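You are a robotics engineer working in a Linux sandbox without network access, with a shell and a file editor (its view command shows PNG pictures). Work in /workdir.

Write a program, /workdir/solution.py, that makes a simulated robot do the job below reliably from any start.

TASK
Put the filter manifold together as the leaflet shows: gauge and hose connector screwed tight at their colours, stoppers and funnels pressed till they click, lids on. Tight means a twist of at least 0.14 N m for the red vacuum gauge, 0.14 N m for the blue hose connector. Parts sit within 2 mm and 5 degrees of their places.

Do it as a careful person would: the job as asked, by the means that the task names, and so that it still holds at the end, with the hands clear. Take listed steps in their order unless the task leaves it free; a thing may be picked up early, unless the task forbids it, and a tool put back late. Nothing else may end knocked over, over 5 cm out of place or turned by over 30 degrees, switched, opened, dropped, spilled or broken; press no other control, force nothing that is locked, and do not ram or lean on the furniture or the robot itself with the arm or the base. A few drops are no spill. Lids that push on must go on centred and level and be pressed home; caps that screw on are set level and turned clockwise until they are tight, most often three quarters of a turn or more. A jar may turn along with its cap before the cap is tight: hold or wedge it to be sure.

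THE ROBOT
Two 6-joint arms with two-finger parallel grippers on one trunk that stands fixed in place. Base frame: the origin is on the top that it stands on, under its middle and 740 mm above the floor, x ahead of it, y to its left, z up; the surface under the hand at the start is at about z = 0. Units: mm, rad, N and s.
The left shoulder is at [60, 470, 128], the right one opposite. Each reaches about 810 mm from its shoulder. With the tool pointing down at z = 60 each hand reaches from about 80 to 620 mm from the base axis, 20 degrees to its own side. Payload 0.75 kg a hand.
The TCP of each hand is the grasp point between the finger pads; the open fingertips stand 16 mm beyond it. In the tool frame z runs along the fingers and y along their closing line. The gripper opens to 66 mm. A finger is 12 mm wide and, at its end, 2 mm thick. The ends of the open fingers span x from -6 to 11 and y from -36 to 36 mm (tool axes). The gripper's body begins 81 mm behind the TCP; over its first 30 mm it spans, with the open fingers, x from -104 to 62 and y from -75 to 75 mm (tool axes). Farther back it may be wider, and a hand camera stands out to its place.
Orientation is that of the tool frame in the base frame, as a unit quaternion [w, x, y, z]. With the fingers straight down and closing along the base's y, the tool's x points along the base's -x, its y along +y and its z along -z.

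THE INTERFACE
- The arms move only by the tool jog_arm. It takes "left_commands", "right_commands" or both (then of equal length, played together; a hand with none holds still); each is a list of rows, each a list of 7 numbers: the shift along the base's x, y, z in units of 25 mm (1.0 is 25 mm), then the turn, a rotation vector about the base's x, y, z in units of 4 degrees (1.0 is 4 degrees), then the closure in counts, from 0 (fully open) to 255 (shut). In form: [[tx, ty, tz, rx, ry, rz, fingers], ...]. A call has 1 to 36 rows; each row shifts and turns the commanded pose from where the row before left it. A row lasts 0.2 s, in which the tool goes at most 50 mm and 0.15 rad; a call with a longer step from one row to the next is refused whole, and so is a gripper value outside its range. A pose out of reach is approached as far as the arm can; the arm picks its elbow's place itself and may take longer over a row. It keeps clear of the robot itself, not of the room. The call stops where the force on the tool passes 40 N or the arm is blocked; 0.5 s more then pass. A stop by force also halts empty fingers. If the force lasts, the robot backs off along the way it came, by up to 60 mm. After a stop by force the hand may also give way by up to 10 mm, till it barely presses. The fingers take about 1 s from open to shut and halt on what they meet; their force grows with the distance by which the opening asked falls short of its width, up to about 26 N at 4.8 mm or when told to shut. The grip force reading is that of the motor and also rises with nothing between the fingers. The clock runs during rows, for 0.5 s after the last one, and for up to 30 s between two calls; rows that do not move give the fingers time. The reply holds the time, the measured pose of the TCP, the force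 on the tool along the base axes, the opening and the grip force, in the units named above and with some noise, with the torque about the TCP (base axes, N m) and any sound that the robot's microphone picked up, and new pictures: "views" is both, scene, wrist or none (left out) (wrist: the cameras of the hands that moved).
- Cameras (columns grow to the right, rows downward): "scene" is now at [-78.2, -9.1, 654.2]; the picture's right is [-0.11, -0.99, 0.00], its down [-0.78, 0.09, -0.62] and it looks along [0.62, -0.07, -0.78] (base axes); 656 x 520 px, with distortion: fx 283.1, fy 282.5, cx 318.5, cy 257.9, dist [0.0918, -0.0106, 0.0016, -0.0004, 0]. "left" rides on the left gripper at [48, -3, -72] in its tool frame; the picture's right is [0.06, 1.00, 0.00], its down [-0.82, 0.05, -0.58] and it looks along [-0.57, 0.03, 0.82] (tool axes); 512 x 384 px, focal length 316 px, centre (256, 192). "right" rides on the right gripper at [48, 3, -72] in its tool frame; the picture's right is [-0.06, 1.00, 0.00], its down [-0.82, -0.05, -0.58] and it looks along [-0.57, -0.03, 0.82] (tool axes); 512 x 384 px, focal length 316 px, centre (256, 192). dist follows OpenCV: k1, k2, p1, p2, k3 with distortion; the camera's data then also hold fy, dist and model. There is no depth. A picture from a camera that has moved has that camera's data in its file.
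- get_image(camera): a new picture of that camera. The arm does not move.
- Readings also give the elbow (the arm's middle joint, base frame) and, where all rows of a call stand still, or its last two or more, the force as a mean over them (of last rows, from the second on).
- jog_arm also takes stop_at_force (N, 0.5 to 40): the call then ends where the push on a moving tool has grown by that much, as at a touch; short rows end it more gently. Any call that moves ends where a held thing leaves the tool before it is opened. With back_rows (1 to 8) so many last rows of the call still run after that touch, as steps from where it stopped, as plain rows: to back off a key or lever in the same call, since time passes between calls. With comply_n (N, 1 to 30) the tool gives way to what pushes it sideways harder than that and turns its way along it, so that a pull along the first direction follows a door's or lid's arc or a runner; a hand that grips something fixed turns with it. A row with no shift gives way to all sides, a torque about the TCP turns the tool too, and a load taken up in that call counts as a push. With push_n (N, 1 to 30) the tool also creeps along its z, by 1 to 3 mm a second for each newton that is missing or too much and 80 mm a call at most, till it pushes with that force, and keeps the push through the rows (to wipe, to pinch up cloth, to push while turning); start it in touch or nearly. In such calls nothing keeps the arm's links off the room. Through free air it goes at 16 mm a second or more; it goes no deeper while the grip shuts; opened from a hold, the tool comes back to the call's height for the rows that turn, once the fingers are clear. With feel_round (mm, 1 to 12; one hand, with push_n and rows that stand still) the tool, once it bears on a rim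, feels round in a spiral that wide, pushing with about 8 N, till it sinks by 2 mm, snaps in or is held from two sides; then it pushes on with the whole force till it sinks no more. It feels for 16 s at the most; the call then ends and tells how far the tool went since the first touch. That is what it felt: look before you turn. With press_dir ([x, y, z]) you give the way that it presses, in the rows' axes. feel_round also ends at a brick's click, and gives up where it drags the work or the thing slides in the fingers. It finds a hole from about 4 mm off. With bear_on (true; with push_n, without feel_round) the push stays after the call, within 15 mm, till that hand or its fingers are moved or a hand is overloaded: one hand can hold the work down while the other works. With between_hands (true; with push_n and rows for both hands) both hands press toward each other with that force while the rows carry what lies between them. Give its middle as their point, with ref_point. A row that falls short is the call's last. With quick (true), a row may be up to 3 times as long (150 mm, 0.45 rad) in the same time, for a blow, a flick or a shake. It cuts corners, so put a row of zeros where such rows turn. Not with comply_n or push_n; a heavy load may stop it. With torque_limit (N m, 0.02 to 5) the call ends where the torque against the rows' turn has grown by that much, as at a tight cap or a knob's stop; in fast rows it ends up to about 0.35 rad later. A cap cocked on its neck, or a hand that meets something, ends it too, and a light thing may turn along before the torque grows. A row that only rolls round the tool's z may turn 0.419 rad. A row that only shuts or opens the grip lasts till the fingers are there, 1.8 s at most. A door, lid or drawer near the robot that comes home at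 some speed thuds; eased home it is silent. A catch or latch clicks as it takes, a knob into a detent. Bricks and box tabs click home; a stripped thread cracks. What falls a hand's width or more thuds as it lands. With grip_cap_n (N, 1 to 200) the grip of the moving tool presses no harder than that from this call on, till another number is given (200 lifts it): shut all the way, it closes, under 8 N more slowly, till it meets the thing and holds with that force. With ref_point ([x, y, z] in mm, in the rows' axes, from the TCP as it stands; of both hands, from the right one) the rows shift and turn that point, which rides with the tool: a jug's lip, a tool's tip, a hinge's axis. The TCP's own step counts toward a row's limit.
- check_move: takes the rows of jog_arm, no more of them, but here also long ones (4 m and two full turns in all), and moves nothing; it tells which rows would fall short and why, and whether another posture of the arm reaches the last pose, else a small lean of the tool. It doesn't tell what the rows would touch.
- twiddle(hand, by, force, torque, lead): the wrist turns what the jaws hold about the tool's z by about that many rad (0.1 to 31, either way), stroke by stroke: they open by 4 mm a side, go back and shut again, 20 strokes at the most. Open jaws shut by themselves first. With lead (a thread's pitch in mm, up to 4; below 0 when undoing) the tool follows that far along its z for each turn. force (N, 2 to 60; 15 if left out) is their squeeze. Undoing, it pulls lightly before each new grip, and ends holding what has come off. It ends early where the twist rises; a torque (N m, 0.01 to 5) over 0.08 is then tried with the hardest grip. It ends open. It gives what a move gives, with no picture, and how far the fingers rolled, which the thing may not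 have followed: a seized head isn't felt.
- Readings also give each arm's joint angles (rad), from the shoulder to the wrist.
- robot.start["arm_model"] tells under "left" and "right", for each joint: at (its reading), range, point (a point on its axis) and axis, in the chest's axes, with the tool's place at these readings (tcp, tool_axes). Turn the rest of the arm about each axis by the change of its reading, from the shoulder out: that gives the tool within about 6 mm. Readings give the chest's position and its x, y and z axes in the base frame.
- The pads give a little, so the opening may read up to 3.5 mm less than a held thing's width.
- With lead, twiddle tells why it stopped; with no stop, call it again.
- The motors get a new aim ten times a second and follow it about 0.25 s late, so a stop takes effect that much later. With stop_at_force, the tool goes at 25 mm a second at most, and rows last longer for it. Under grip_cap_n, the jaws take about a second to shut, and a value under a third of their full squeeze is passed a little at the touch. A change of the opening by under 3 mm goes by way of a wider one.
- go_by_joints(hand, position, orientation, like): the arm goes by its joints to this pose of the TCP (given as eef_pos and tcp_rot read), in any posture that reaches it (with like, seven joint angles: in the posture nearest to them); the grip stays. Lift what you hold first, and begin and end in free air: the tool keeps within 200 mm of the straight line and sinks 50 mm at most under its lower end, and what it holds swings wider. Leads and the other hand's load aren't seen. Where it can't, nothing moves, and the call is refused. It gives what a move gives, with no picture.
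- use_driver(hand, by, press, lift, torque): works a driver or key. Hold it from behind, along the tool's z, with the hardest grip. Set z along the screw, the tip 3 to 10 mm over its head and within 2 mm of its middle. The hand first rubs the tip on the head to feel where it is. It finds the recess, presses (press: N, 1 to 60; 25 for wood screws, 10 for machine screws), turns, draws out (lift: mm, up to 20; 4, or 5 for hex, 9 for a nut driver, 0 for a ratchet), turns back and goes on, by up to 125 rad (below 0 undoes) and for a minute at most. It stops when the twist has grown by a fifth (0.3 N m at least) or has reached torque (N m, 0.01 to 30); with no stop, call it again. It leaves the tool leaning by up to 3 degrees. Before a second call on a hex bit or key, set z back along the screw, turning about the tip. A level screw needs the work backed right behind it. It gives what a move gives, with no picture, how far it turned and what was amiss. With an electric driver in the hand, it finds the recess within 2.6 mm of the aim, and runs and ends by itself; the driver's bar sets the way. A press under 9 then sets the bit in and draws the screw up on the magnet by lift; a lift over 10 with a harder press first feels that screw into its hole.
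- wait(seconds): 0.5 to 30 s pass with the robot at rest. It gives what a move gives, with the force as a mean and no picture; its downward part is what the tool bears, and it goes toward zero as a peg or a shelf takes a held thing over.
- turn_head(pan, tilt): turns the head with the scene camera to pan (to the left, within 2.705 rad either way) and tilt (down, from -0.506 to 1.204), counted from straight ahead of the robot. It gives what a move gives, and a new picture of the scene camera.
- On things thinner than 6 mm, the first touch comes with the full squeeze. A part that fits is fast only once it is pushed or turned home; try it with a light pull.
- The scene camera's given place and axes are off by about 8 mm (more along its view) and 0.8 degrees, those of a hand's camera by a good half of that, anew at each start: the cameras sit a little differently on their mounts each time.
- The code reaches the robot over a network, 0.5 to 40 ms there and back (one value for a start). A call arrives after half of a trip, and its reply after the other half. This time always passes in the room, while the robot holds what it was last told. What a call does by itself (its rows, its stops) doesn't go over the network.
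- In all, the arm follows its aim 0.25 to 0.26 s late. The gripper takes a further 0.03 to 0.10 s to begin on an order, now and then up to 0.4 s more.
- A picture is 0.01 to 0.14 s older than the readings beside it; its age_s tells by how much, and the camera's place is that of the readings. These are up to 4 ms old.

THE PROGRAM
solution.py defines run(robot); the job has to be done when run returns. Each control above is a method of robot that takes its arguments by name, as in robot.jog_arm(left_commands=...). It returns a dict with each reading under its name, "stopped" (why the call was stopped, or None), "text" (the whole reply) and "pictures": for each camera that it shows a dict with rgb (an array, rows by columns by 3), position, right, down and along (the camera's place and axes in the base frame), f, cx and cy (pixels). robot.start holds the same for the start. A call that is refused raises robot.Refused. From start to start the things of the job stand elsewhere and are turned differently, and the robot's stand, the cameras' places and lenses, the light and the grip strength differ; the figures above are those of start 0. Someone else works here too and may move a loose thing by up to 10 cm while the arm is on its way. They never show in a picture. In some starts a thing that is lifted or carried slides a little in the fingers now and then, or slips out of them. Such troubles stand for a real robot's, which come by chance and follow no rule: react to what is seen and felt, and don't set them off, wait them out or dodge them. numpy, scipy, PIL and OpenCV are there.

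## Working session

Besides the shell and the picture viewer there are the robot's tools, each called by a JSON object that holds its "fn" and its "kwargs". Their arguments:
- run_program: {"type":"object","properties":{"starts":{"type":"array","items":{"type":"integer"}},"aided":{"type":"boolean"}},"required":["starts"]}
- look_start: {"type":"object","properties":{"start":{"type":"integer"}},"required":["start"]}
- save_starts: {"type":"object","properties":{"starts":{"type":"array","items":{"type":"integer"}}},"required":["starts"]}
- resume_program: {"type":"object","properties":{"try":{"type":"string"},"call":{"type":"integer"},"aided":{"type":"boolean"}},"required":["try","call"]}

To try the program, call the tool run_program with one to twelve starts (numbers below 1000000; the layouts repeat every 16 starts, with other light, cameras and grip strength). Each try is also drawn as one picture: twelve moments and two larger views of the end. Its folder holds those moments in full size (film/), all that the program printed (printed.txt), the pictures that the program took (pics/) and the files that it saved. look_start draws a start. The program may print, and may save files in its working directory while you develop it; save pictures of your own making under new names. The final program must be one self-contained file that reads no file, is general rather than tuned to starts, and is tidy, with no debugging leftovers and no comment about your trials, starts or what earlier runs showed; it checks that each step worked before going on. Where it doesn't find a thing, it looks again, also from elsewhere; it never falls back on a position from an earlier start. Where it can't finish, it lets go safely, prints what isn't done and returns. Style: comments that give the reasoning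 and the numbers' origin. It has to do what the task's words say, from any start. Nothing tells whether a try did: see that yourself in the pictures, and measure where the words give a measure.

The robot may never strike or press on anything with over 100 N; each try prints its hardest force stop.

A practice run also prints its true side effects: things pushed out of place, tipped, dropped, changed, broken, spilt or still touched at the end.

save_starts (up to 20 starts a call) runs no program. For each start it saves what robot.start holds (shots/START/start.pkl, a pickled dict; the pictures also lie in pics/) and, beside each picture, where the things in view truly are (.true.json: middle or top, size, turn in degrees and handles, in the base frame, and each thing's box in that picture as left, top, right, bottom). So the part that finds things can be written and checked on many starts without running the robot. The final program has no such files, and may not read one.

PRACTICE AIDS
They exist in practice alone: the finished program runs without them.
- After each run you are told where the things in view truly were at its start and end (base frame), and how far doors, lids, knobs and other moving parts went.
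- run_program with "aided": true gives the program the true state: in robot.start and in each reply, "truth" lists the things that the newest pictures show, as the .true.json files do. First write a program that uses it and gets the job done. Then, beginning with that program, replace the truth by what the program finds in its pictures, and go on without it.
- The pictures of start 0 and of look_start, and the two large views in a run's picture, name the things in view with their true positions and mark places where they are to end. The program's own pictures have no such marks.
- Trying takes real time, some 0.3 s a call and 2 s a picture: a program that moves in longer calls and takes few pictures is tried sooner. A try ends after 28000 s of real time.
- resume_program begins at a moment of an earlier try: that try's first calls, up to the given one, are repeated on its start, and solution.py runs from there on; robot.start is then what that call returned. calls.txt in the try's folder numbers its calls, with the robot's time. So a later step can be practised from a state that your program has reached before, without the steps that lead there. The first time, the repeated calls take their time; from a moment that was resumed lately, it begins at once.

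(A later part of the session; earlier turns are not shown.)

```bash
cd /workdir && cat dev/src/60_bench.py
```

```text
# ---------------------------------------------------------------- the bench

class Trouble(Exception):
    """A step did not work, and is worth another try."""


class Failure(Exception):
    """The job can't be finished."""


GLANCES = ((0, 0.85), (0.4, 0.8), (-0.4, 0.8), (0, 1.1))          # the head's pan and tilt; the first shows all
TALLEST = 90                                      # of the loose things: a funnel that leans on a tray's edge


class Bench:
    """What is known of the table, and the means to get about over it and look."""

    def __init__(self, robot):
        self.robot = robot
        self.sounds = []                          # what the microphone has picked up
        self.arms = [Arm(robot, side, self.sounds) for side in ("left", "right")]
        self.calibration = Calibration(self.arms)
        self.loose, self.fitted, self.load = [], {}, None
        self.busy = None                          # the arm that has the load or is out of its parking place
        self.other_hand = []                      # the solids of a hand that offers a part to the busy one
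        self.goal, self.shunned = None, []        # the latest (arm, posture) gone to, and those that led to trouble
        self.searches, self.duds = 0, []          # duds: the tints and places of clues that led to nothing sure
        self.board = None
        self.bare = np.zeros(TABLE.shape[:2])     # how far the bare table extends round each place
        self.furniture = cylinders(pose(), [(3000, -100, 0), (60, 0, 40), (30, 0, 700)])     # table, head's pole
        for arm in self.arms:
            self.furniture += arm.pedestal

    # ---- getting about

    def solids(self, *but):
        rows, M = self.furniture + self.other_hand, self.calibration.manifold
        if M is not None:
            for x, radius, top in [(x, 18, 75) for x in CUP_X] + [(-PORT_X, 11, 62), (PORT_X, 11, 62)]:
                rows += cylinders(M @ pose((x, 0, 0)), [(radius, 30, top)])
            along = M @ pose(R=rot(0, np.pi / 2, 0))
            rows += cylinders(shifted(along, 30 * UP), [(12.5, -150, 150)])
            rows += cylinders(shifted(along, -10 * UP), [(63, -161, -152), (63, 152, 161)])
        for part, T in [(p, p.pose) for p in self.loose] + [(p, M @ p.pose) for p in self.fitted.values()]:
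            if part not in but:
                rows += cylinders(T, KINDS[part.kind].bulk)
        return np.array(rows)

    def clearance(self, arm, q, opening, solids, load=None):
        """The least distance from the hand, the forearm and the load (a part in the tool frame) to the solids."""
        rows = balls(arm, q, opening)
        # Holders and hoses aren't modelled. They are up to 31 mm high, and only the fingers may go among them.
        body = rows[2 * len(FINGER_BALLS):]
        cells = ((body[:, :2] - TABLE[0, 0, :2]) / CELL).astype(int).clip(0, np.array(self.bare.shape) - 1)
        overhead = body[:, 2] - body[:, 3] - np.where(self.bare[tuple(cells.T)] > body[:, 3] + 15, 5, 31)
        if load is not None:
            rim = apply(arm.true(q)[0] @ load.pose, SHAPES[load.kind].points[::3])
            rows = np.r_[rows, np.c_[rim, np.zeros(len(rim))]]
        return min((distances(rows[:, :3], solids) - rows[:, 3]).min(), overhead.min())

    def effort(self, arm, qs):
        """The cost of working in these postures. After a trouble, some other way is preferred."""
        return max(map(strain, qs)) + 3 * sum(a is arm and abs(qs - q).max(1).min() < 0.2 for a, q in self.shunned)

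    def raised(self, arm, q, height):
        """The posture q lifted to a height, and drawn in as reach demands or pushed out as the pedestal does."""
        T = arm.true(q)[0]
        inward = unit((arm.shoulder - T[:3, 3]) * (1, 1, 0))
        ups = [arm.solve(shifted(T, max(height - T[2, 3], 0) * UP + pull * inward * (height > T[2, 3])))
               for pull in (0, 20, 45, 80, 120, -30, -70)]
        return min((up for up in ups if up is not None and abs(up - q).max() < 1.2),
                   key=lambda up: cramp(arm, up, arm.width), default=q)

    def travel(self, arm, q, **options):
        """Goes to a posture by the lowest way that keeps clear of everything known."""
        if q is None:
            raise Trouble("a place is out of reach")
        if self.busy not in (None, arm):
            self.park(self.busy)
        self.busy, self.goal = arm, (arm, q)
        solids = self.solids()

        def room(posture):
            return self.clearance(arm, posture, arm.width, solids, self.load)
        # Under way the arm sags and cuts corners, hence 22 mm; at either end it may be as near as it has to.
        ends = [(arm.true(end)[0][:3, 3], room(end) - 1) for end in (arm.q, q)]
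        # A long way leads over anything that may have been put there meanwhile.
        hanging = max(TIP_Z, self.load.pose[2, 3] if self.load else 0)
        lowest = (TALLEST + 20 + hanging) * (norm((ends[0][0] - ends[1][0])[:2]) > 110)
        best = (-np.inf, None)
        heights = [lowest] + [h for h in (90, 130, 170, 210, 260, 310) if h > lowest]
        for folded, height in itertools.product((False, True), heights):
            corners = [arm.q, self.raised(arm, arm.q, height), self.raised(arm, q, height), q]
            if folded:                            # stretched out, the arm may swing too near the head's pole
                corners[2:2] = [np.r_[c[0], self.parking(arm)[1:5], c[5]] for c in corners[1:3]]
            way = [p for a, b in zip(corners, corners[1:]) if abs(b - a).max() > 1e-6
                   for p in np.linspace(a, b, int(max(abs(b - a) / (.06, .06, .09, .12, .12, .13))) + 2)[1:]] or [q]
            spare = min(room(p) - min(22, *[r + 0.3 * norm(arm.true(p)[0][:3, 3] - end) for end, r in ends])
                        for p in way)
            best = max(best, (spare, way), key=lambda b: b[0])
            if spare >= 0:
                break
        note("  travel", arm.side, "folded" * folded + " height %.0f spare %.0f" % (height, best[0]))
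        arm.move(best[1], **options)

    def parking(self, arm):
        """Folded away to its own side, out of the head camera's view and the other arm's way."""
        turn = arm.sign * rad(35)
        return arm.solve(pose(arm.shoulder + rot(0, 0, turn) @ (290, 0, 100), hand_axes(turn, 0)))

    def park(self, arm):
        self.busy = arm
        self.travel(arm, self.parking(arm))
        if self.load is None:
            self.busy = None

    def nearest_arm(self, point):
        return min(self.arms, key=lambda arm: norm(arm.shoulder - point) - 80 * (arm is self.busy))

    def look_from(self, arm, point, distance, turn=0, tilt=0):
        """Moves the camera to see a point between the fingers, as near to this turn and tilt (degrees) as it can."""
        sight = apply(arm.mount, distance * unit(np.array([0, -0.15, 1])))
        options, solids = [], self.solids()
        for a, b in itertools.product(range(-120, 121, 20), range(-30, 51, 10)):
            R = hand_axes(bearing(point - arm.shoulder) + rad(a), rad(b))
            q = arm.solve(pose(point - R @ sight, R))
            if q is not None:
                options.append((self.effort(arm, [q]) + ((a - turn) / 28) ** 2 + ((b - tilt) / 12) ** 2, q))

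        def penalty(q):
            line = np.linspace(point, apply(arm.true(q)[0], arm.mount[:3, 3]), 11)[3:]
            room = self.clearance(arm, q, arm.width, np.r_[solids, cylinders(pose(), [(3000, 0, TALLEST)])], self.load)
            return crowding(room, 30, 15) + 6 * ramp(distances(line, solids).min(), 18, 0)
        q = best_of(options, penalty)[1]
        if q is None:
            return None
        if self.load is None:
            arm.spread(OPEN)
        self.travel(arm, q, rest=2, views="wrist")
        return arm.view()

    def head_view(self, pan, tilt):
        if self.busy:
            self.park(self.busy)
        picture = self.robot.turn_head(pan=pan, tilt=tilt)["pictures"]["scene"]
        view = View(picture, camera_pose(picture) @ self.calibration.head)
        if (pan, tilt) == GLANCES[0]:
            wood = disc_mean(from_above(view, tints(view)["wood"], 0), 6) > 0.5
            self.bare = cv2.distanceTransform(np.pad(wood, 1).astype(np.uint8), cv2.DIST_L2, 5)[1:-1, 1:-1] * CELL
        return view

    # ---- measuring

    def assembly(self, but=None):
        return MANIFOLD + [s for part in self.fitted.values() if part is not but for s in part.model()]

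    def screened(self, arm, but=None, manifold=True):
        """The hand camera's view, told what may stand in the way of the thing looked for."""
        view = arm.view()
        view.screens = [s for p in self.loose if p is not but for s in p.model()]
        if manifold:
            view.screens += moved(self.assembly(but), self.calibration.manifold)
        if self.load is not None:
            view.hidden |= view.shadow(self.load.model(arm.tool() @ self.load.pose), 4)
        return view

    def see_manifold(self, arm, but=None):
        """The manifold's pose as it seems from here, which is what counts for this hand; None if it doesn't show."""
        view = self.screened(arm, manifold=False)
        if but is not None:
            view.screens += moved(but.model(), self.calibration.manifold)
        note("VIEW", view, arm.side, "manifold", self.calibration.manifold, self.assembly(but) and list(self.fitted))
        fit = self.calibration.see_manifold(view, self.assembly(but), arm)
        note("  manifold", fit and "q %.2f n %d" % fit[2:], fit and gap(fit.pose, self.calibration.manifold) * DEG,
             self.calibration.manifold[:2, 3])
        # The fit was made from the camera's pose as it was known before this picture.
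        return None if fit is None else arm.tool() @ arm.mount @ inv(view.pose) @ fit.pose

    def see_part(self, arm, part, shift, turn):
        """Refines a loose part's pose, which may be off by so much."""
        view = self.screened(arm, part)
        fit = view.fit(part.model(pose()), part.pose, part.cov + part.doubt(shift, turn))
        note("  part", part.kind, "q %.2f n %d" % fit[2:], "colour %.2f" % colouring(view, part.kind, fit.pose),
             gap(fit.pose, part.pose) * DEG, "at", fit.pose[:3, 3])
        if credit(view, part.kind, fit) < 0.4:
            return False
        part.pose, part.cov = fit.pose, fit.cov
        return True

    def see_load(self, arm):
        """Measures how the part sits in the fingers. It can slide and swing along them, but hardly across."""
        view, tool, load = arm.view(), arm.tool(), self.load
        turned = np.kron(np.eye(2), tool[:3, :3])
        fits = [view.fit(load.model(pose()), tool @ load.pose,
                         turned @ load.doubt(k * np.array([1.5, .6, 1.5]), k * np.array([.03, .06, .03])) @ turned.T)
                for k in (1, 3)]
        fit = fits[fits[1].quality > fits[0].quality + 0.05]       # a big slide has to be plain to see
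        note("  load", ["%.2f" % f.quality for f in fits], "mid", Part(load.kind, inv(tool) @ fit.pose).middle(),
             "slid", Part(load.kind, inv(tool) @ fit.pose).middle() - load.middle(), "axis",
             (inv(tool) @ fit.pose)[:3, 2] * 57.3, "w", arm.width)
        if fit.quality < 0.37:
            return False
        load.pose = inv(tool) @ fit.pose
        return True

    # ---- getting to know the room

    def find(self, finder, name):
        for glance in GLANCES:
            view = self.head_view(*glance)
            fit = finder(view)
            note("find", name, fit and (fit.quality, fit.pose[:3, 3]))
            if fit and fit.quality > 0.52:
                return view, fit.pose
        raise Trouble("the %s is not to be seen" % name)

    def calibrate(self, arm):
        """Pictures of the manifold from different sides show the joints' zero errors and the camera's mount.

        Returns the evidence that the ports' colours are the way round that the model has them.
        """
        fingers_seen = manifold_seen = evidence = 0
        for along, distance, turn, tilt in ((0, 300, 0, 0), (-70, 250, 70, 10), (70, 250, -70, 10), (0, 230, 0, 35),
                                            (-90, 220, -30, -15), (90, 220, 30, -15), (0, 260, 40, 25)):
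            if self.look_from(arm, apply(self.calibration.manifold, (along, 0, 40)), distance, turn, tilt):
                if fingers_seen < 2:
                    fingers_seen += bool(self.calibration.see_fingers(arm))
                M = self.see_manifold(arm)
                if M is not None:
                    manifold_seen += 1
                    view = arm.view()
                    for side in (-1, 1):
                        port = view.shadow([(PORT, M @ pose((side * PORT_X, 0, 0)))]) & ~view.hidden
                        evidence += side * (tints(view)["blue"] - tints(view)["red"])[port].sum()
        note("calibrated", arm.side, fingers_seen, manifold_seen, evidence, arm.offsets * 1e3)
        if manifold_seen < 4:
            raise Trouble("the manifold does not show in the %s hand's camera" % arm.side)
        return evidence

    def survey(self):
        """Finds the manifold and the furniture, and calibrates the cameras and the arms."""
        view, M = self.find(find_manifold, "manifold")
        self.calibration.put_manifold(M, 25, 0.05)
        self.calibration.see_manifold(view, MANIFOLD)
        self.board = board = flattened(self.find(find_board, "leaflet")[1])
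        # Thick rollers stand for the board, with 10 mm to spare. The wall is at least 190 mm behind its foot.
        for along in range(0, 301, 50):
            self.furniture += cylinders(board @ BOARD[0][1] @ pose((90, 0, along), rot(np.pi / 2, 0, 0)),
                                        [(100, -222, 222)])
        self.furniture += cylinders(board @ pose(R=rot(0, np.pi / 2, 0)), [(3000, 190, 1000)])
        evidence = sum(self.calibrate(arm) for arm in self.arms)
        if abs(evidence) < 100:                   # a port's band covers some 200 pixels in each picture
            raise Trouble("the ports' colours do not show")
        if evidence < 0:
            self.calibration.manifold = self.calibration.manifold @ pose(R=rot(0, 0, np.pi))

    def find_manifold_again(self):
        """For when it has been moved. It can't have turned far, so its ends are still known."""
        def finder(view):
            poses = [self.calibration.manifold @ pose(R=rot(0, 0, turn)) for turn in rad(np.arange(-48, 49, 4))]
            fits = [view.fit(self.assembly(), T, doubt((6, 6, 2), (0.005, 0.005, 0.04)))
                    for T in view.likeliest(self.assembly(), poses, 130, 4)]
            return max(fits, key=lambda fit: fit.quality, default=None)
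        self.calibration.put_manifold(self.find(finder, "manifold")[1], 5, 0.02)
        middle = apply(self.calibration.manifold, 60 * UP)
        for turn in (-40, 40):
            arm = self.busy if self.load else self.nearest_arm(middle)
            if self.look_from(arm, middle, 300, turn, 10):
                self.see_manifold(arm)

    # ---- finding the loose parts

    def lacking(self):
        """The kinds of which some part is not accounted for."""
        known = [part.kind for part in (*self.loose, *self.fitted.values(), self.load) if part]
        return [kind for kind in KINDS if known.count(kind) < len(SEATS[kind])]

    def explained(self, view):
        known = moved(self.assembly(), self.calibration.manifold) + [s for p in self.loose for s in p.model()]
        ahead = [(solid, T) for solid, T in known if (T[:3, 3] - view.pose[:3, 3]) @ view.pose[:3, 2] > 60]
        return view.hidden | view.shadow(ahead, 2)

    def clues(self, view, handicap=0.0):
        """Patches of the parts' colours that nothing known accounts for, as (rank, tint, place, view)."""
        free, leaflet, clues = ~self.explained(view), view.shadow(moved(BOARD, self.board), 6), []
        for tint, patch in PATCHES.items():
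            for score, place in spots(view, tints(view)[tint] * free, *patch):
                if tint == "white":               # so are the gauge's dial and the leaflet, hence these come last
                    score -= 9 + 0.5 * view.at(leaflet, view.project(place[None]))[0]
                else:                             # so are the hoses' sleeves, which lie far out
                    score -= norm(place - self.calibration.manifold[:3, 3]) / 700
                if distances(place[None], np.array(self.furniture))[0] > 3:
                    clues.append((score - handicap, tint, place, view))
        return clues

    def overviews(self):
        """The head sees the whole table; the hands see behind what stands on it."""
        yield self.head_view(*GLANCES[0])
        for arm, (reach, turn) in itertools.product(self.arms, ((520, 75), (520, 35), (250, 60), (250, 0), (520, -5))):
            point = arm.shoulder * (1, 1, 0) + rot(0, 0, -arm.sign * rad(turn)) @ (reach, 0, 20)
            view = self.look_from(arm, point, 340)
            if view:
                yield view
        for glance in GLANCES[1:]:
            yield self.head_view(*glance)

    def examine(self, kinds, tint, place):
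        """Looks at a clue from two sides, other ones in each search, and notes the part that is there."""
        arm, views = self.nearest_arm(place), []
        for turn in ((-35, 35), (0, 70), (-70, 0))[self.searches % 3]:
            if self.look_from(arm, place, 215, turn, 5):
                views.append(self.screened(arm))
                note("VIEW", views[-1], arm.side, "examine", kinds, place, views[-1].screens)
        if views:
            pair = views[0], views[-1]
            score, part = max((identify(pair, kind, place) for kind in kinds), key=lambda s: s[0])
            if part and norm((part.middle() - place)[:2]) > 22:      # the right pose may have been out of range
                score, part = max((score, part), identify(pair, part.kind, part.middle()), key=lambda s: s[0])
            note("examine", kinds, place, "score %.2f" % score,
                 part and (part.kind, part.pose[:3, 3].round(), round(np.degrees(angle(part.pose[:3, 2], UP)))))
            # Parts score from 0.55 up, other things up to 0.45.
            if score > 0.48 and all(norm(part.middle() - other.middle()) > 15 for other in self.loose):
                self.loose.append(part)
            if score < 0.6:
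                self.duds.append((tint, place))
        return views

    def search(self, wanted):
        """Looks for all parts that are not accounted for, from more and more places till a wanted one is known."""
        for second_round in (False, True):
            for overview in self.overviews():
                clues, examined = self.clues(overview), [] if second_round else self.duds.copy()
                while clues:
                    clues.sort(key=lambda clue: clue[0] + 0.35 * (self.nearest_arm(clue[2]) is self.busy))
                    _, tint, place, view = clues.pop()
                    kinds = [kind for kind in self.lacking()       # a lid that lies on its knob shows only steel
                             if KINDS[kind].marks[0][0] == tint or (kind, tint) == ("lid", "white")]
                    if (kinds and all(t != tint or norm(p - place) > 25 for t, p in examined)
                            and not view.at(self.explained(view), view.project(place[None]))[0]):
                        examined.append((tint, place))
                        for closer in self.examine(kinds, tint, place):
                            clues += [clue for clue in self.clues(closer, 0.7) if norm(clue[2] - place) < 70]
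                self.searches += 1
                if any(part.kind == wanted for part in self.loose):
                    return
        raise Failure("no %s is to be found" % wanted)
```

```bash
cd /workdir && cp solution.py tmp/final_026.py && md5sum solution.py
```

```text
5b3d088f666b67f14f1186a4023c9ffd  solution.py
```

{"fn": "run_program", "kwargs": {"starts": [160,161,162,163,164,165,166,167,169,171,173,175]}}

```text
start 160: the program ran to its end; ended at 1567 s after 701 calls; force stops 0; side effects: none; picture: runs/026_start160/film.png
truly, at the start (base frame, mm): steel manifold middle [336.0, -79.0, 38.0], turned -89.0 degrees; filter base middle [519.0, 387.0, 16.0], turned 92.0 degrees; glass frit middle [367.0, 323.0, 17.0], turned -90.0 degrees; funnel lid middle [367.0, -307.0, 19.0], turned -90.0 degrees; filter base middle [505.0, 199.0, 25.0], turned -52.0 degrees; glass frit middle [367.0, 235.0, 17.0], turned -90.0 degrees; funnel lid middle [406.0, -399.0, 19.0], turned 123.0 degrees; filter base middle [196.0, 26.0, 25.0], turned -180.0 degrees; glass frit middle [367.0, 147.0, 17.0], turned -90.0 degrees; funnel lid middle [367.0, -483.0, 19.0], turned -90.0 degrees; blue stopper middle [301.0, 378.0, 15.0], turned -84.0 degrees; filter funnel middle [465.0, -252.0, 43.0], turned 51.0 degrees; blue stopper middle [236.0, 238.0, 16.0], turned 36.0 degrees; filter funnel middle [613.0, -375.0, 39.0], turned -40.0 degrees; blue stopper middle [144.0, 130.0, 13.0], turned -47.0 degrees; filter funnel middle [647.0, -516.0, 39.0], turned -58.0 degrees
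truly, at the end (base frame, mm): steel manifold middle [333.0, -77.0, 38.0], turned -88.0 degrees; filter base middle [330.0, 5.0, 85.0], turned 70.0 degrees; glass frit middle [330.0, 5.0, 111.0], turned -118.0 degrees; funnel lid middle [332.0, -77.0, 186.0], turned -163.0 degrees; filter base middle [333.0, -77.0, 85.0], turned -84.0 degrees; glass frit middle [333.0, -77.0, 111.0], turned -166.0 degrees; funnel lid middle [330.0, 5.0, 186.0], turned -144.0 degrees; filter base middle [335.0, -159.0, 85.0], turned 151.0 degrees; glass frit middle [336.0, -159.0, 111.0], turned 6.0 degrees; funnel lid middle [335.0, -159.0, 186.0], turned -13.0 degrees; blue stopper middle [333.0, -77.0, 74.0], turned 151.0 degrees; filter funnel middle [330.0, 5.0, 142.0], turned 84.0 degrees; blue stopper middle [330.0, 5.0, 74.0], turned 123.0 degrees; filter funnel middle [333.0, -77.0, 142.0], turned 53.0 degrees; blue stopper middle [335.0, -159.0, 74.0], turned -91.0 degrees; filter funnel middle [335.0, -159.0, 142.0], turned 143.0 degrees
Trying again: the connector is not where it was
Trying again: the funnel is not where it was
The manifold is assembled.

start 161: the program ran to its end; ended at 1592 s after 689 calls; force stops 0; side effects: none; picture: runs/026_start161/film.png
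truly, at the start (base frame, mm): steel manifold middle [303.0, -147.0, 38.0], turned -8.0 degrees; filter base middle [624.0, 207.0, 25.0], turned -164.0 degrees; glass frit middle [367.0, 323.0, 17.0], turned -90.0 degrees; funnel lid middle [367.0, -307.0, 19.0], turned -90.0 degrees; filter base middle [610.0, 327.0, 25.0], turned -101.0 degrees; glass frit middle [367.0, 235.0, 17.0], turned -90.0 degrees; funnel lid middle [367.0, -395.0, 19.0], turned -90.0 degrees; filter base middle [335.0, -1.0, 25.0], turned -24.0 degrees; glass frit middle [367.0, 147.0, 17.0], turned -90.0 degrees; funnel lid middle [355.0, -556.0, 16.0], turned 89.0 degrees; blue stopper middle [233.0, 253.0, 15.0], turned -165.0 degrees; filter funnel middle [455.0, -307.0, 45.0], turned -90.0 degrees; blue stopper middle [183.0, 166.0, 13.0], turned 134.0 degrees; filter funnel middle [517.0, -405.0, 42.0], turned 13.0 degrees; blue stopper middle [187.0, 68.0, 13.0], turned -61.0 degrees; filter funnel middle [628.0, -430.0, 39.0], turned -12.0 degrees
truly, at the end (base frame, mm): steel manifold middle [303.0, -148.0, 38.0], turned -9.0 degrees; filter base middle [384.0, -161.0, 85.0], turned -14.0 degrees; glass frit middle [302.0, -148.0, 111.0], turned -23.0 degrees; funnel lid middle [223.0, -135.0, 186.0], turned -53.0 degrees; filter base middle [303.0, -148.0, 85.0], turned -83.0 degrees; glass frit middle [383.0, -161.0, 111.0], turned 159.0 degrees; funnel lid middle [304.0, -149.0, 186.0], turned -56.0 degrees; funnel lid middle [384.0, -161.0, 186.0], turned 142.0 degrees; filter funnel middle [222.0, -135.0, 142.0], turned -41.0 degrees; filter funnel middle [303.0, -148.0, 142.0], turned 67.0 degrees; blue stopper middle [384.0, -160.0, 74.0], turned -28.0 degrees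; filter funnel middle [384.0, -161.0, 142.0], turned 12.0 degrees; red vacuum gauge middle [168.0, -127.0, 73.0], turned -24.0 degrees; blue hose connector middle [438.0, -169.0, 77.0], turned -17.0 degrees; blue coupling middle [233.0, -642.0, 14.0], turned -128.0 degrees; red coupling middle [233.0, -595.0, 14.0], turned -128.0 degrees
Trying again: the base is not where it was
The manifold is assembled.

start 162: the program ran to its end; ended at 1669 s after 777 calls; force stops 0; side effects: none; picture: runs/026_start162/film.png
truly, at the start (base frame, mm): steel manifold middle [267.0, -24.0, 38.0], turned 175.0 degrees; filter base middle [419.0, 336.0, 31.0], turned 30.0 degrees; glass frit middle [319.0, 374.0, 17.0], turned -92.0 degrees; funnel lid middle [317.0, -257.0, 19.0], turned -90.0 degrees; filter base middle [526.0, 253.0, 25.0], turned -171.0 degrees; glass frit middle [316.0, 286.0, 17.0], turned -92.0 degrees; funnel lid middle [317.0, -345.0, 19.0], turned -90.0 degrees; filter base middle [373.0, 96.0, 25.0], turned -98.0 degrees; glass frit middle [314.0, 198.0, 17.0], turned -92.0 degrees; funnel lid middle [320.0, -462.0, 19.0], turned -90.0 degrees; blue stopper middle [186.0, 383.0, 16.0], turned 25.0 degrees; filter funnel middle [386.0, -148.0, 39.0], turned -96.0 degrees; blue stopper middle [117.0, 254.0, 13.0], turned 101.0 degrees; filter funnel middle [459.0, -342.0, 43.0], turned -7.0 degrees; blue stopper middle [227.0, 222.0, 19.0], turned -15.0 degrees; red vacuum gauge middle [124.0, -307.0, 21.0], turned 79.0 degrees
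truly, at the end (base frame, mm): steel manifold middle [265.0, -31.0, 38.0], turned 173.0 degrees; filter base middle [184.0, -21.0, 85.0], turned 7.0 degrees; glass frit middle [184.0, -21.0, 111.0], turned -159.0 degrees; funnel lid middle [265.0, -32.0, 186.0], turned -69.0 degrees; filter base middle [346.0, -42.0, 85.0], turned -134.0 degrees; glass frit middle [265.0, -30.0, 111.0], turned -114.0 degrees; funnel lid middle [183.0, -21.0, 186.0], turned -52.0 degrees; filter base middle [265.0, -31.0, 85.0], turned -105.0 degrees; glass frit middle [347.0, -42.0, 111.0], turned -67.0 degrees; funnel lid middle [347.0, -42.0, 186.0], turned -21.0 degrees; filter funnel middle [265.0, -31.0, 142.0], turned -118.0 degrees; blue stopper middle [265.0, -31.0, 74.0], turned 124.0 degrees; filter funnel middle [346.0, -42.0, 142.0], turned 35.0 degrees; blue stopper middle [347.0, -42.0, 74.0], turned 21.0 degrees; filter funnel middle [184.0, -21.0, 142.0], turned -24.0 degrees; red vacuum gauge middle [401.0, -49.0, 73.0], turned -60.0 degrees
The manifold is assembled.

start 163: the program ran to its end; ended at 1602 s after 727 calls; force stops 0; side effects: none; picture: runs/026_start163/film.png
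truly, at the start (base frame, mm): steel manifold middle [330.0, -80.0, 38.0], turned -90.0 degrees; filter base middle [446.0, 378.0, 25.0], turned -150.0 degrees; glass frit middle [367.0, 323.0, 17.0], turned -90.0 degrees; funnel lid middle [367.0, -307.0, 19.0], turned -90.0 degrees; filter base middle [577.0, 222.0, 25.0], turned -103.0 degrees; glass frit middle [367.0, 235.0, 17.0], turned -90.0 degrees; funnel lid middle [367.0, -395.0, 19.0], turned -90.0 degrees; filter base middle [239.0, 371.0, 25.0], turned 21.0 degrees; glass frit middle [367.0, 147.0, 17.0], turned -90.0 degrees; funnel lid middle [347.0, -487.0, 19.0], turned -5.0 degrees; blue stopper middle [313.0, 293.0, 19.0], turned 89.0 degrees; filter funnel middle [448.0, -187.0, 39.0], turned -116.0 degrees; blue stopper middle [282.0, 235.0, 19.0], turned -90.0 degrees; filter funnel middle [485.0, -396.0, 45.0], turned -5.0 degrees; blue stopper middle [147.0, 155.0, 13.0], turned 68.0 degrees; filter funnel middle [442.0, -519.0, 45.0], turned -123.0 degrees
truly, at the end (base frame, mm): steel manifold middle [324.0, -78.0, 38.0], turned -88.0 degrees; filter base middle [327.0, -161.0, 85.0], turned -88.0 degrees; glass frit middle [322.0, 4.0, 111.0], turned -102.0 degrees; funnel lid middle [321.0, 3.0, 186.0], turned -92.0 degrees; filter base middle [324.0, -79.0, 85.0], turned -144.0 degrees; glass frit middle [325.0, -78.0, 111.0], turned -75.0 degrees; funnel lid middle [328.0, -161.0, 186.0], turned -56.0 degrees; filter base middle [322.0, 4.0, 85.0], turned -7.0 degrees; glass frit middle [327.0, -161.0, 111.0], turned 5.0 degrees; funnel lid middle [324.0, -80.0, 186.0], turned -66.0 degrees; blue stopper middle [321.0, 4.0, 74.0], turned 86.0 degrees; filter funnel middle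 [322.0, 4.0, 142.0], turned -86.0 degrees; blue stopper middle [324.0, -78.0, 74.0], turned -163.0 degrees; filter funnel middle [324.0, -79.0, 142.0], turned 30.0 degrees; blue stopper middle [327.0, -160.0, 74.0], turned 39.0 degrees; filter funnel middle [327.0, -161.0, 142.0], turned -59.0 degrees
Trying again: the stopper is not where it was
The manifold is assembled.

start 164: the program ran to its end; ended at 1561 s after 683 calls; force stops 0; side effects: none; picture: runs/026_start164/film.png
truly, at the start (base frame, mm): steel manifold middle [329.0, -116.0, 38.0], turned 24.0 degrees; filter base middle [465.0, 386.0, 25.0], turned -176.0 degrees; glass frit middle [367.0, 323.0, 17.0], turned -90.0 degrees; funnel lid middle [367.0, -307.0, 19.0], turned -90.0 degrees; filter base middle [595.0, 244.0, 25.0], turned -88.0 degrees; glass frit middle [367.0, 235.0, 17.0], turned -90.0 degrees; funnel lid middle [367.0, -395.0, 19.0], turned -90.0 degrees; filter base middle [348.0, 58.0, 25.0], turned 56.0 degrees; glass frit middle [367.0, 147.0, 17.0], turned -90.0 degrees; funnel lid middle [389.0, -479.0, 19.0], turned -96.0 degrees; blue stopper middle [202.0, 351.0, 13.0], turned 149.0 degrees; filter funnel middle [455.0, -307.0, 45.0], turned -90.0 degrees; blue stopper middle [292.0, 206.0, 19.0], turned -104.0 degrees; filter funnel middle [517.0, -399.0, 43.0], turned -118.0 degrees; blue stopper middle [167.0, 100.0, 13.0], turned -131.0 degrees; filter funnel middle [497.0, -529.0, 42.0], turned -91.0 degrees
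truly, at the end (base frame, mm): steel manifold middle [330.0, -120.0, 38.0], turned 23.0 degrees; filter base middle [406.0, -88.0, 85.0], turned -109.0 degrees; glass frit middle [405.0, -88.0, 111.0], turned -27.0 degrees; funnel lid middle [405.0, -88.0, 186.0], turned -64.0 degrees; filter base middle [329.0, -120.0, 85.0], turned -108.0 degrees; glass frit middle [329.0, -119.0, 111.0], turned -9.0 degrees; funnel lid middle [330.0, -120.0, 186.0], turned -38.0 degrees; funnel lid middle [254.0, -152.0, 186.0], turned -28.0 degrees; blue stopper middle [406.0, -88.0, 74.0], turned -121.0 degrees; filter funnel middle [254.0, -151.0, 142.0], turned -48.0 degrees; blue stopper middle [330.0, -120.0, 74.0], turned -4.0 degrees; filter funnel middle [406.0, -88.0, 142.0], turned -68.0 degrees; blue stopper middle [254.0, -151.0, 74.0], turned -154.0 degrees; filter funnel middle [329.0, -120.0, 142.0], turned -23.0 degrees; red vacuum gauge middle [203.0, -173.0, 73.0], turned -145.0 degrees; blue hose connector middle [456.0, -67.0, 77.0], turned -177.0 degrees
Trying again: the connector is not where it was
Trying again: the lid misses its seat
The manifold is assembled.

start 165: the program ran to its end; ended at 1547 s after 686 calls; force stops 0; side effects: none; picture: runs/026_start165/film.png
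truly, at the start (base frame, mm): steel manifold middle [277.0, -27.0, 38.0], turned -87.0 degrees; filter base middle [580.0, 339.0, 25.0], turned -10.0 degrees; glass frit middle [317.0, 373.0, 17.0], turned -90.0 degrees; funnel lid middle [317.0, -257.0, 19.0], turned -90.0 degrees; filter base middle [118.0, 285.0, 25.0], turned 75.0 degrees; glass frit middle [310.0, 286.0, 17.0], turned -90.0 degrees; funnel lid middle [297.0, -354.0, 19.0], turned -91.0 degrees; filter base middle [369.0, 282.0, 22.0], turned 90.0 degrees; glass frit middle [317.0, 197.0, 17.0], turned -90.0 degrees; funnel lid middle [317.0, -433.0, 19.0], turned -90.0 degrees; blue stopper middle [206.0, 398.0, 19.0], turned -95.0 degrees; filter funnel middle [403.0, -230.0, 45.0], turned 10.0 degrees; blue stopper middle [258.0, 263.0, 19.0], turned 2.0 degrees; filter funnel middle [405.0, -345.0, 45.0], turned -90.0 degrees; blue stopper middle [96.0, 145.0, 13.0], turned -46.0 degrees; red vacuum gauge middle [231.0, -236.0, 27.0], turned -67.0 degrees
truly, at the end (base frame, mm): steel manifold middle [277.0, -27.0, 38.0], turned -87.0 degrees; funnel lid middle [272.0, 55.0, 186.0], turned -119.0 degrees; funnel lid middle [281.0, -108.0, 186.0], turned -57.0 degrees; funnel lid middle [277.0, -27.0, 186.0], turned -44.0 degrees; filter funnel middle [277.0, -26.0, 142.0], turned 149.0 degrees; blue stopper middle [277.0, -27.0, 74.0], turned -25.0 degrees; filter funnel middle [281.0, -108.0, 142.0], turned -57.0 degrees; blue stopper middle [281.0, -108.0, 74.0], turned -72.0 degrees; filter funnel middle [273.0, 56.0, 142.0], turned -71.0 degrees; red vacuum gauge middle [270.0, 110.0, 73.0], turned -97.0 degrees; blue hose connector middle [284.0, -163.0, 77.0], turned 133.0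 degrees; yellow coupling middle [200.0, -632.0, 14.0], turned -126.0 degrees; yellow hose middle [380.0, -632.0, 10.0]; red hose middle [380.0, 572.0, 10.0]; blue coupling middle [200.0, -585.0, 14.0], turned -126.0 degrees; blue hose middle [380.0, -585.0, 10.0]
The manifold is assembled.

start 166: the program ran to its end; ended at 1653 s after 749 calls; force stops 0; side effects: none; picture: runs/026_start166/film.png
truly, at the start (base frame, mm): steel manifold middle [336.0, -68.0, 38.0], turned -173.0 degrees; filter base middle [196.0, 293.0, 25.0], turned -111.0 degrees; glass frit middle [375.0, 374.0, 17.0], turned -88.0 degrees; funnel lid middle [367.0, -257.0, 19.0], turned -90.0 degrees; filter base middle [493.0, 335.0, 31.0], turned 102.0 degrees; glass frit middle [378.0, 286.0, 17.0], turned -88.0 degrees; funnel lid middle [367.0, -345.0, 19.0], turned -90.0 degrees; filter base middle [500.0, 416.0, 31.0], turned -114.0 degrees; glass frit middle [381.0, 198.0, 17.0], turned -88.0 degrees; funnel lid middle [388.0, -474.0, 19.0], turned 18.0 degrees; blue stopper middle [270.0, 342.0, 19.0], turned 123.0 degrees; filter funnel middle [624.0, -304.0, 39.0], turned 116.0 degrees; blue stopper middle [272.0, 209.0, 19.0], turned 17.0 degrees; filter funnel middle [455.0, -345.0, 45.0], turned -90.0 degrees; blue stopper middle [181.0, 78.0, 13.0], turned -144.0 degrees; filter funnel middle [631.0, -412.0, 39.0], turned -54.0 degrees
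truly, at the end (base frame, mm): steel manifold middle [343.0, -65.0, 38.0], turned -172.0 degrees; filter base middle [424.0, -53.0, 85.0], turned 138.0 degrees; glass frit middle [424.0, -53.0, 111.0], turned 119.0 degrees; funnel lid middle [424.0, -53.0, 186.0], turned -34.0 degrees; glass frit middle [342.0, -65.0, 111.0], turned -158.0 degrees; funnel lid middle [342.0, -66.0, 186.0], turned -50.0 degrees; filter base middle [343.0, -65.0, 85.0], turned -180.0 degrees; funnel lid middle [262.0, -76.0, 186.0], turned 71.0 degrees; filter funnel middle [424.0, -53.0, 142.0], turned 84.0 degrees; filter funnel middle [262.0, -77.0, 142.0], turned -48.0 degrees; filter funnel middle [343.0, -65.0, 142.0], turned -31.0 degrees; red vacuum gauge middle [478.0, -45.0, 73.0], turned -172.0 degrees; blue hose connector middle [207.0, -85.0, 77.0], turned 96.0 degrees; yellow coupling middle [250.0, -632.0, 14.0], turned -126.0 degrees; blue coupling middle [250.0, -585.0, 14.0], turned -126.0 degrees; red coupling middle [250.0, 572.0, 14.0], turned 51.0 degrees
Trying again: no straight way
Trying again: the connector misses its seat
The manifold is assembled.

start 167: the program ran to its end; ended at 1571 s after 715 calls; force stops 0; side effects: none; picture: runs/026_start167/film.png
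truly, at the start (base frame, mm): steel manifold middle [336.0, -61.0, 38.0], turned 18.0 degrees; filter base middle [620.0, 267.0, 25.0], turned -43.0 degrees; glass frit middle [367.0, 373.0, 17.0], turned -90.0 degrees; funnel lid middle [367.0, -257.0, 19.0], turned -90.0 degrees; filter base middle [465.0, 412.0, 31.0], turned -127.0 degrees; glass frit middle [367.0, 285.0, 17.0], turned -90.0 degrees; funnel lid middle [367.0, -345.0, 19.0], turned -90.0 degrees; filter base middle [292.0, 370.0, 31.0], turned 78.0 degrees; glass frit middle [367.0, 197.0, 17.0], turned -90.0 degrees; funnel lid middle [367.0, -433.0, 19.0], turned -90.0 degrees; blue stopper middle [198.0, 404.0, 13.0], turned 99.0 degrees; filter funnel middle [449.0, -217.0, 45.0], turned 8.0 degrees; blue stopper middle [166.0, 274.0, 13.0], turned 143.0 degrees; filter funnel middle [512.0, -345.0, 43.0], turned 126.0 degrees; blue stopper middle [258.0, 222.0, 19.0], turned -56.0 degrees; filter funnel middle [475.0, -474.0, 43.0], turned -92.0 degrees
truly, at the end (base frame, mm): steel manifold middle [337.0, -63.0, 38.0], turned 17.0 degrees; glass frit middle [415.0, -38.0, 111.0], turned 77.0 degrees; funnel lid middle [415.0, -39.0, 186.0], turned -26.0 degrees; filter base middle [336.0, -63.0, 85.0], turned 176.0 degrees; glass frit middle [336.0, -63.0, 111.0], turned -87.0 degrees; funnel lid middle [257.0, -88.0, 186.0], turned -57.0 degrees; filter base middle [415.0, -38.0, 85.0], turned 157.0 degrees; funnel lid middle [336.0, -62.0, 186.0], turned -43.0 degrees; blue stopper middle [337.0, -63.0, 74.0], turned -154.0 degrees; filter funnel middle [258.0, -87.0, 142.0], turned 41.0 degrees; filter funnel middle [336.0, -63.0, 142.0], turned 70.0 degrees; blue stopper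 middle [415.0, -39.0, 74.0], turned -28.0 degrees; filter funnel middle [415.0, -38.0, 142.0], turned -25.0 degrees; red vacuum gauge middle [206.0, -104.0, 73.0], turned 125.0 degrees; blue hose connector middle [467.0, -22.0, 77.0], turned 176.0 degrees; yellow coupling middle [250.0, -632.0, 14.0], turned -126.0 degrees
Trying again: the stopper is not where it was
The manifold is assembled.

start 169: the program ran to its end; ended at 1528 s after 721 calls; force stops 0; side effects: none; picture: runs/026_start169/film.png
truly, at the start (base frame, mm): steel manifold middle [340.0, -172.0, 38.0], turned 3.0 degrees; filter base middle [460.0, 39.0, 25.0], turned 165.0 degrees; glass frit middle [367.0, 323.0, 17.0], turned -90.0 degrees; funnel lid middle [367.0, -307.0, 19.0], turned -90.0 degrees; filter base middle [482.0, 293.0, 31.0], turned 39.0 degrees; glass frit middle [367.0, 235.0, 17.0], turned -90.0 degrees; funnel lid middle [367.0, -395.0, 19.0], turned -90.0 degrees; filter base middle [374.0, -39.0, 25.0], turned 45.0 degrees; glass frit middle [367.0, 147.0, 17.0], turned -90.0 degrees; funnel lid middle [367.0, -483.0, 19.0], turned -90.0 degrees; blue stopper middle [176.0, 332.0, 13.0], turned 35.0 degrees; filter funnel middle [455.0, -307.0, 45.0], turned -90.0 degrees; blue stopper middle [259.0, 175.0, 19.0], turned 6.0 degrees; filter funnel middle [560.0, -453.0, 39.0], turned -145.0 degrees; blue stopper middle [149.0, 70.0, 13.0], turned 67.0 degrees; filter funnel middle [466.0, -523.0, 45.0], turned -104.0 degrees
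truly, at the end (base frame, mm): steel manifold middle [340.0, -174.0, 38.0], turned 2.0 degrees; funnel lid middle [422.0, -171.0, 186.0], turned -149.0 degrees; glass frit middle [422.0, -170.0, 111.0], turned -148.0 degrees; funnel lid middle [258.0, -177.0, 186.0], turned -46.0 degrees; funnel lid middle [340.0, -174.0, 186.0], turned -27.0 degrees; blue stopper middle [258.0, -177.0, 74.0], turned -141.0 degrees; filter funnel middle [422.0, -171.0, 142.0], turned -75.0 degrees; blue stopper middle [340.0, -174.0, 74.0], turned -49.0 degrees; filter funnel middle [340.0, -174.0, 142.0], turned -99.0 degrees; blue stopper middle [422.0, -171.0, 74.0], turned 23.0 degrees; filter funnel middle [258.0, -177.0, 142.0], turned -37.0 degrees; red vacuum gauge middle [203.0, -179.0, 73.0], turned 130.0 degrees; blue coupling middle [250.0, -635.0, 14.0], turned -126.0 degrees; red coupling middle [250.0, -588.0, 14.0], turned -126.0 degrees; yellow coupling middle [250.0, -682.0, 14.0], turned -126.0 degrees; red coupling middle [250.0, 522.0, 14.0], turned 51.0 degrees
The manifold is assembled.

start 171: the program ran to its end; ended at 1456 s after 607 calls; force stops 0; side effects: none; picture: runs/026_start171/film.png
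truly, at the start (base frame, mm): steel manifold middle [284.0, -82.0, 38.0], turned -91.0 degrees; filter base middle [424.0, 304.0, 31.0], turned 5.0 degrees; glass frit middle [317.0, 323.0, 17.0], turned -90.0 degrees; funnel lid middle [317.0, -307.0, 19.0], turned -90.0 degrees; filter base middle [511.0, 261.0, 25.0], turned -67.0 degrees; glass frit middle [317.0, 235.0, 17.0], turned -90.0 degrees; funnel lid middle [317.0, -395.0, 19.0], turned -90.0 degrees; filter base middle [395.0, 51.0, 25.0], turned 75.0 degrees; glass frit middle [317.0, 147.0, 17.0], turned -90.0 degrees; funnel lid middle [311.0, -519.0, 19.0], turned -152.0 degrees; blue stopper middle [258.0, 338.0, 19.0], turned 56.0 degrees; filter funnel middle [417.0, -253.0, 44.0], turned 141.0 degrees; blue stopper middle [227.0, 274.0, 19.0], turned -136.0 degrees; filter funnel middle [405.0, -395.0, 45.0], turned -90.0 degrees; blue stopper middle [201.0, 149.0, 19.0], turned -17.0 degrees; filter funnel middle [406.0, -498.0, 45.0], turned 145.0 degrees
truly, at the end (base frame, mm): steel manifold middle [281.0, -80.0, 38.0], turned -90.0 degrees; filter base middle [281.0, -80.0, 85.0], turned -44.0 degrees; glass frit middle [281.0, 2.0, 111.0], turned 167.0 degrees; funnel lid middle [281.0, 2.0, 186.0], turned -91.0 degrees; filter base middle [281.0, 2.0, 85.0], turned 173.0 degrees; glass frit middle [282.0, -80.0, 111.0], turned -152.0 degrees; funnel lid middle [281.0, -162.0, 186.0], turned -46.0 degrees; filter base middle [282.0, -162.0, 85.0], turned 73.0 degrees; glass frit middle [282.0, -162.0, 111.0], turned 0.0 degrees; funnel lid middle [281.0, -80.0, 186.0], turned -78.0 degrees; blue stopper middle [281.0, 2.0, 74.0], turned 25.0 degrees; filter funnel middle [282.0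, -162.0, 142.0], turned 167.0 degrees; blue stopper middle [281.0, -80.0, 74.0], turned 178.0 degrees; filter funnel middle [281.0, 2.0, 142.0], turned -46.0 degrees; blue stopper middle [281.0, -162.0, 74.0], turned -34.0 degrees; filter funnel middle [281.0, -80.0, 142.0], turned -133.0 degrees
The manifold is assembled.

start 173: the program ran to its end; ended at 1568 s after 691 calls; force stops 0; side effects: none; picture: runs/026_start173/film.png
truly, at the start (base frame, mm): steel manifold middle [330.0, -115.0, 38.0], turned 21.0 degrees; filter base middle [437.0, 355.0, 31.0], turned -81.0 degrees; glass frit middle [367.0, 323.0, 17.0], turned -90.0 degrees; funnel lid middle [367.0, -307.0, 19.0], turned -90.0 degrees; filter base middle [602.0, 210.0, 25.0], turned -13.0 degrees; glass frit middle [367.0, 235.0, 17.0], turned -90.0 degrees; funnel lid middle [367.0, -395.0, 19.0], turned -90.0 degrees; filter base middle [370.0, 55.0, 25.0], turned -92.0 degrees; glass frit middle [367.0, 147.0, 17.0], turned -90.0 degrees; funnel lid middle [321.0, -519.0, 19.0], turned -101.0 degrees; blue stopper middle [198.0, 348.0, 13.0], turned 176.0 degrees; filter funnel middle [455.0, -307.0, 45.0], turned -90.0 degrees; blue stopper middle [253.0, 248.0, 19.0], turned 169.0 degrees; filter funnel middle [455.0, -395.0, 45.0], turned -90.0 degrees; blue stopper middle [193.0, 145.0, 13.0], turned 176.0 degrees; filter funnel middle [420.0, -482.0, 45.0], turned -150.0 degrees
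truly, at the end (base frame, mm): steel manifold middle [331.0, -124.0, 38.0], turned 18.0 degrees; filter base middle [409.0, -98.0, 85.0], turned -6.0 degrees; glass frit middle [409.0, -98.0, 111.0], turned -10.0 degrees; funnel lid middle [254.0, -148.0, 186.0], turned -55.0 degrees; filter base middle [331.0, -124.0, 85.0], turned -25.0 degrees; glass frit middle [332.0, -124.0, 111.0], turned 1.0 degrees; funnel lid middle [409.0, -98.0, 186.0], turned -58.0 degrees; funnel lid middle [331.0, -124.0, 186.0], turned -38.0 degrees; blue stopper middle [331.0, -124.0, 74.0], turned -105.0 degrees; filter funnel middle [409.0, -98.0, 142.0], turned -57.0 degrees; blue stopper middle [409.0, -98.0, 74.0], turned -96.0 degrees; filter funnel middle [253.0, -149.0, 142.0], turned -37.0 degrees; filter funnel middle [331.0, -124.0, 142.0], turned -103.0 degrees; red vacuum gauge middle [201.0, -166.0, 73.0], turned 18.0 degrees; blue hose connector middle [461.0, -81.0, 77.0], turned -71.0 degrees; blue coupling middle [250.0, -635.0, 14.0], turned -126.0 degrees
The manifold is assembled.

start 175: the program ran to its end; ended at 1466 s after 628 calls; force stops 0; side effects: none; picture: runs/026_start175/film.png
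truly, at the start (base frame, mm): steel manifold middle [290.0, -24.0, 38.0], turned -88.0 degrees; filter base middle [414.0, 402.0, 31.0], turned -10.0 degrees; glass frit middle [317.0, 373.0, 17.0], turned -90.0 degrees; funnel lid middle [317.0, -257.0, 19.0], turned -90.0 degrees; filter base middle [105.0, 245.0, 25.0], turned -121.0 degrees; glass frit middle [317.0, 285.0, 17.0], turned -90.0 degrees; funnel lid middle [317.0, -345.0, 19.0], turned -90.0 degrees; filter base middle [165.0, 32.0, 25.0], turned 53.0 degrees; glass frit middle [317.0, 197.0, 17.0], turned -90.0 degrees; funnel lid middle [317.0, -433.0, 19.0], turned -90.0 degrees; blue stopper middle [232.0, 373.0, 19.0], turned -90.0 degrees; filter funnel middle [421.0, -132.0, 39.0], turned -101.0 degrees; blue stopper middle [246.0, 192.0, 19.0], turned 117.0 degrees; filter funnel middle [443.0, -346.0, 45.0], turned -46.0 degrees; blue stopper middle [113.0, 116.0, 13.0], turned -51.0 degrees; filter funnel middle [551.0, -445.0, 39.0], turned -38.0 degrees
truly, at the end (base frame, mm): steel manifold middle [289.0, -24.0, 38.0], turned -88.0 degrees; funnel lid middle [287.0, 58.0, 186.0], turned -156.0 degrees; funnel lid middle [290.0, -24.0, 186.0], turned -58.0 degrees; funnel lid middle [291.0, -106.0, 186.0], turned -47.0 degrees; filter funnel middle [292.0, -106.0, 142.0], turned -84.0 degrees; blue stopper middle [289.0, -24.0, 74.0], turned 103.0 degrees; filter funnel middle [289.0, -24.0, 142.0], turned 1.0 degrees; blue stopper middle [292.0, -106.0, 74.0], turned -78.0 degrees; filter funnel middle [287.0, 58.0, 142.0], turned 26.0 degrees; red vacuum gauge middle [285.0, 113.0, 73.0], turned -31.0 degrees; blue hose connector middle [294.0, -161.0, 77.0], turned -80.0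 degrees; yellow coupling middle [200.0, -632.0, 14.0], turned -126.0 degrees; yellow hose middle [380.0, -632.0, 10.0]; blue coupling middle [200.0, -585.0, 14.0], turned -126.0 degrees; red coupling middle [200.0, 572.0, 14.0], turned 51.0 degrees; blue hose middle [380.0, -585.0, 10.0]
The manifold is assembled.
```

```bash
cd /workdir && md5sum solution.py tmp/final_026.py && ls runs/026_start160 runs/026_start160/film && for s in 160 161 162 163 164 165 166 167 169 171 173 175; do echo "$s: $(cat runs/026_start$s/printed.txt | tr '\n' '|')"; done; head -5 runs/026_start160/calls.txt | cut -c1-250; cat dev/pics.py
```

```text
5b3d088f666b67f14f1186a4023c9ffd  solution.py
5b3d088f666b67f14f1186a4023c9ffd  tmp/final_026.py
runs/026_start160:
calls.txt
film
film.png
pics
printed.txt
solution.py

runs/026_start160/film:
00_0s.png
01_43s.png
02_85s.png
03_167s.png
04_265s.png
05_382s.png
06_561s.png
07_736s.png
08_912s.png
09_1124s.png
10_1307s.png
11_1567s.png
160: Trying again: the connector is not where it was|Trying again: the funnel is not where it was|The manifold is assembled.|
161: Trying again: the base is not where it was|The manifold is assembled.|
162: The manifold is assembled.|
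163: Trying again: the stopper is not where it was|The manifold is assembled.|
164: Trying again: the connector is not where it was|Trying again: the lid misses its seat|The manifold is assembled.|
165: The manifold is assembled.|
166: Trying again: no straight way|Trying again: the connector misses its seat|The manifold is assembled.|
167: Trying again: the stopper is not where it was|The manifold is assembled.|
169: The manifold is assembled.|
171: The manifold is assembled.|
173: The manifold is assembled.|
175: The manifold is assembled.|
1 0.8 s go_by_joints
2 6.3 s jog_arm
3 7.0 s go_by_joints
4 12.8 s jog_arm
5 13.9 s turn_head
import sys,cv2,glob,numpy as np
# pics.py out cols scale crop|- run n,n,...
out,cols,sc,crop,run=sys.argv[1],int(sys.argv[2]),float(sys.argv[3]),sys.argv[4],sys.argv[5]; ims=[]
for n in sys.argv[6].split(','):
    f=glob.glob(f'/workdir/runs/{run}/pics/{int(n):03d}_*.png')[0]; im=cv2.imread(f)
    if 'scene' not in f: im=im[::-1,::-1]
    if crop!='-': x0,y0,x1,y1=map(int,crop.split(',')); im=im[y0:y1,x0:x1]
    im=cv2.resize(np.ascontiguousarray(im),None,fx=sc,fy=sc,interpolation=cv2.INTER_CUBIC if sc>1 else cv2.INTER_AREA)
    if ims and im.shape!=ims[0].shape: im=cv2.resize(im,ims[0].shape[1::-1],interpolation=cv2.INTER_AREA)
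    cv2.putText(im,f.split('/')[-1][:-4],(3,13),0,0.45,(0,255,255),1); ims.append(im)
while len(ims)%cols: ims.append(np.zeros_like(ims[0]))
cv2.imwrite(out,np.vstack([np.hstack(ims[i:i+cols]) for i in range(0,len(ims),cols)]))
```

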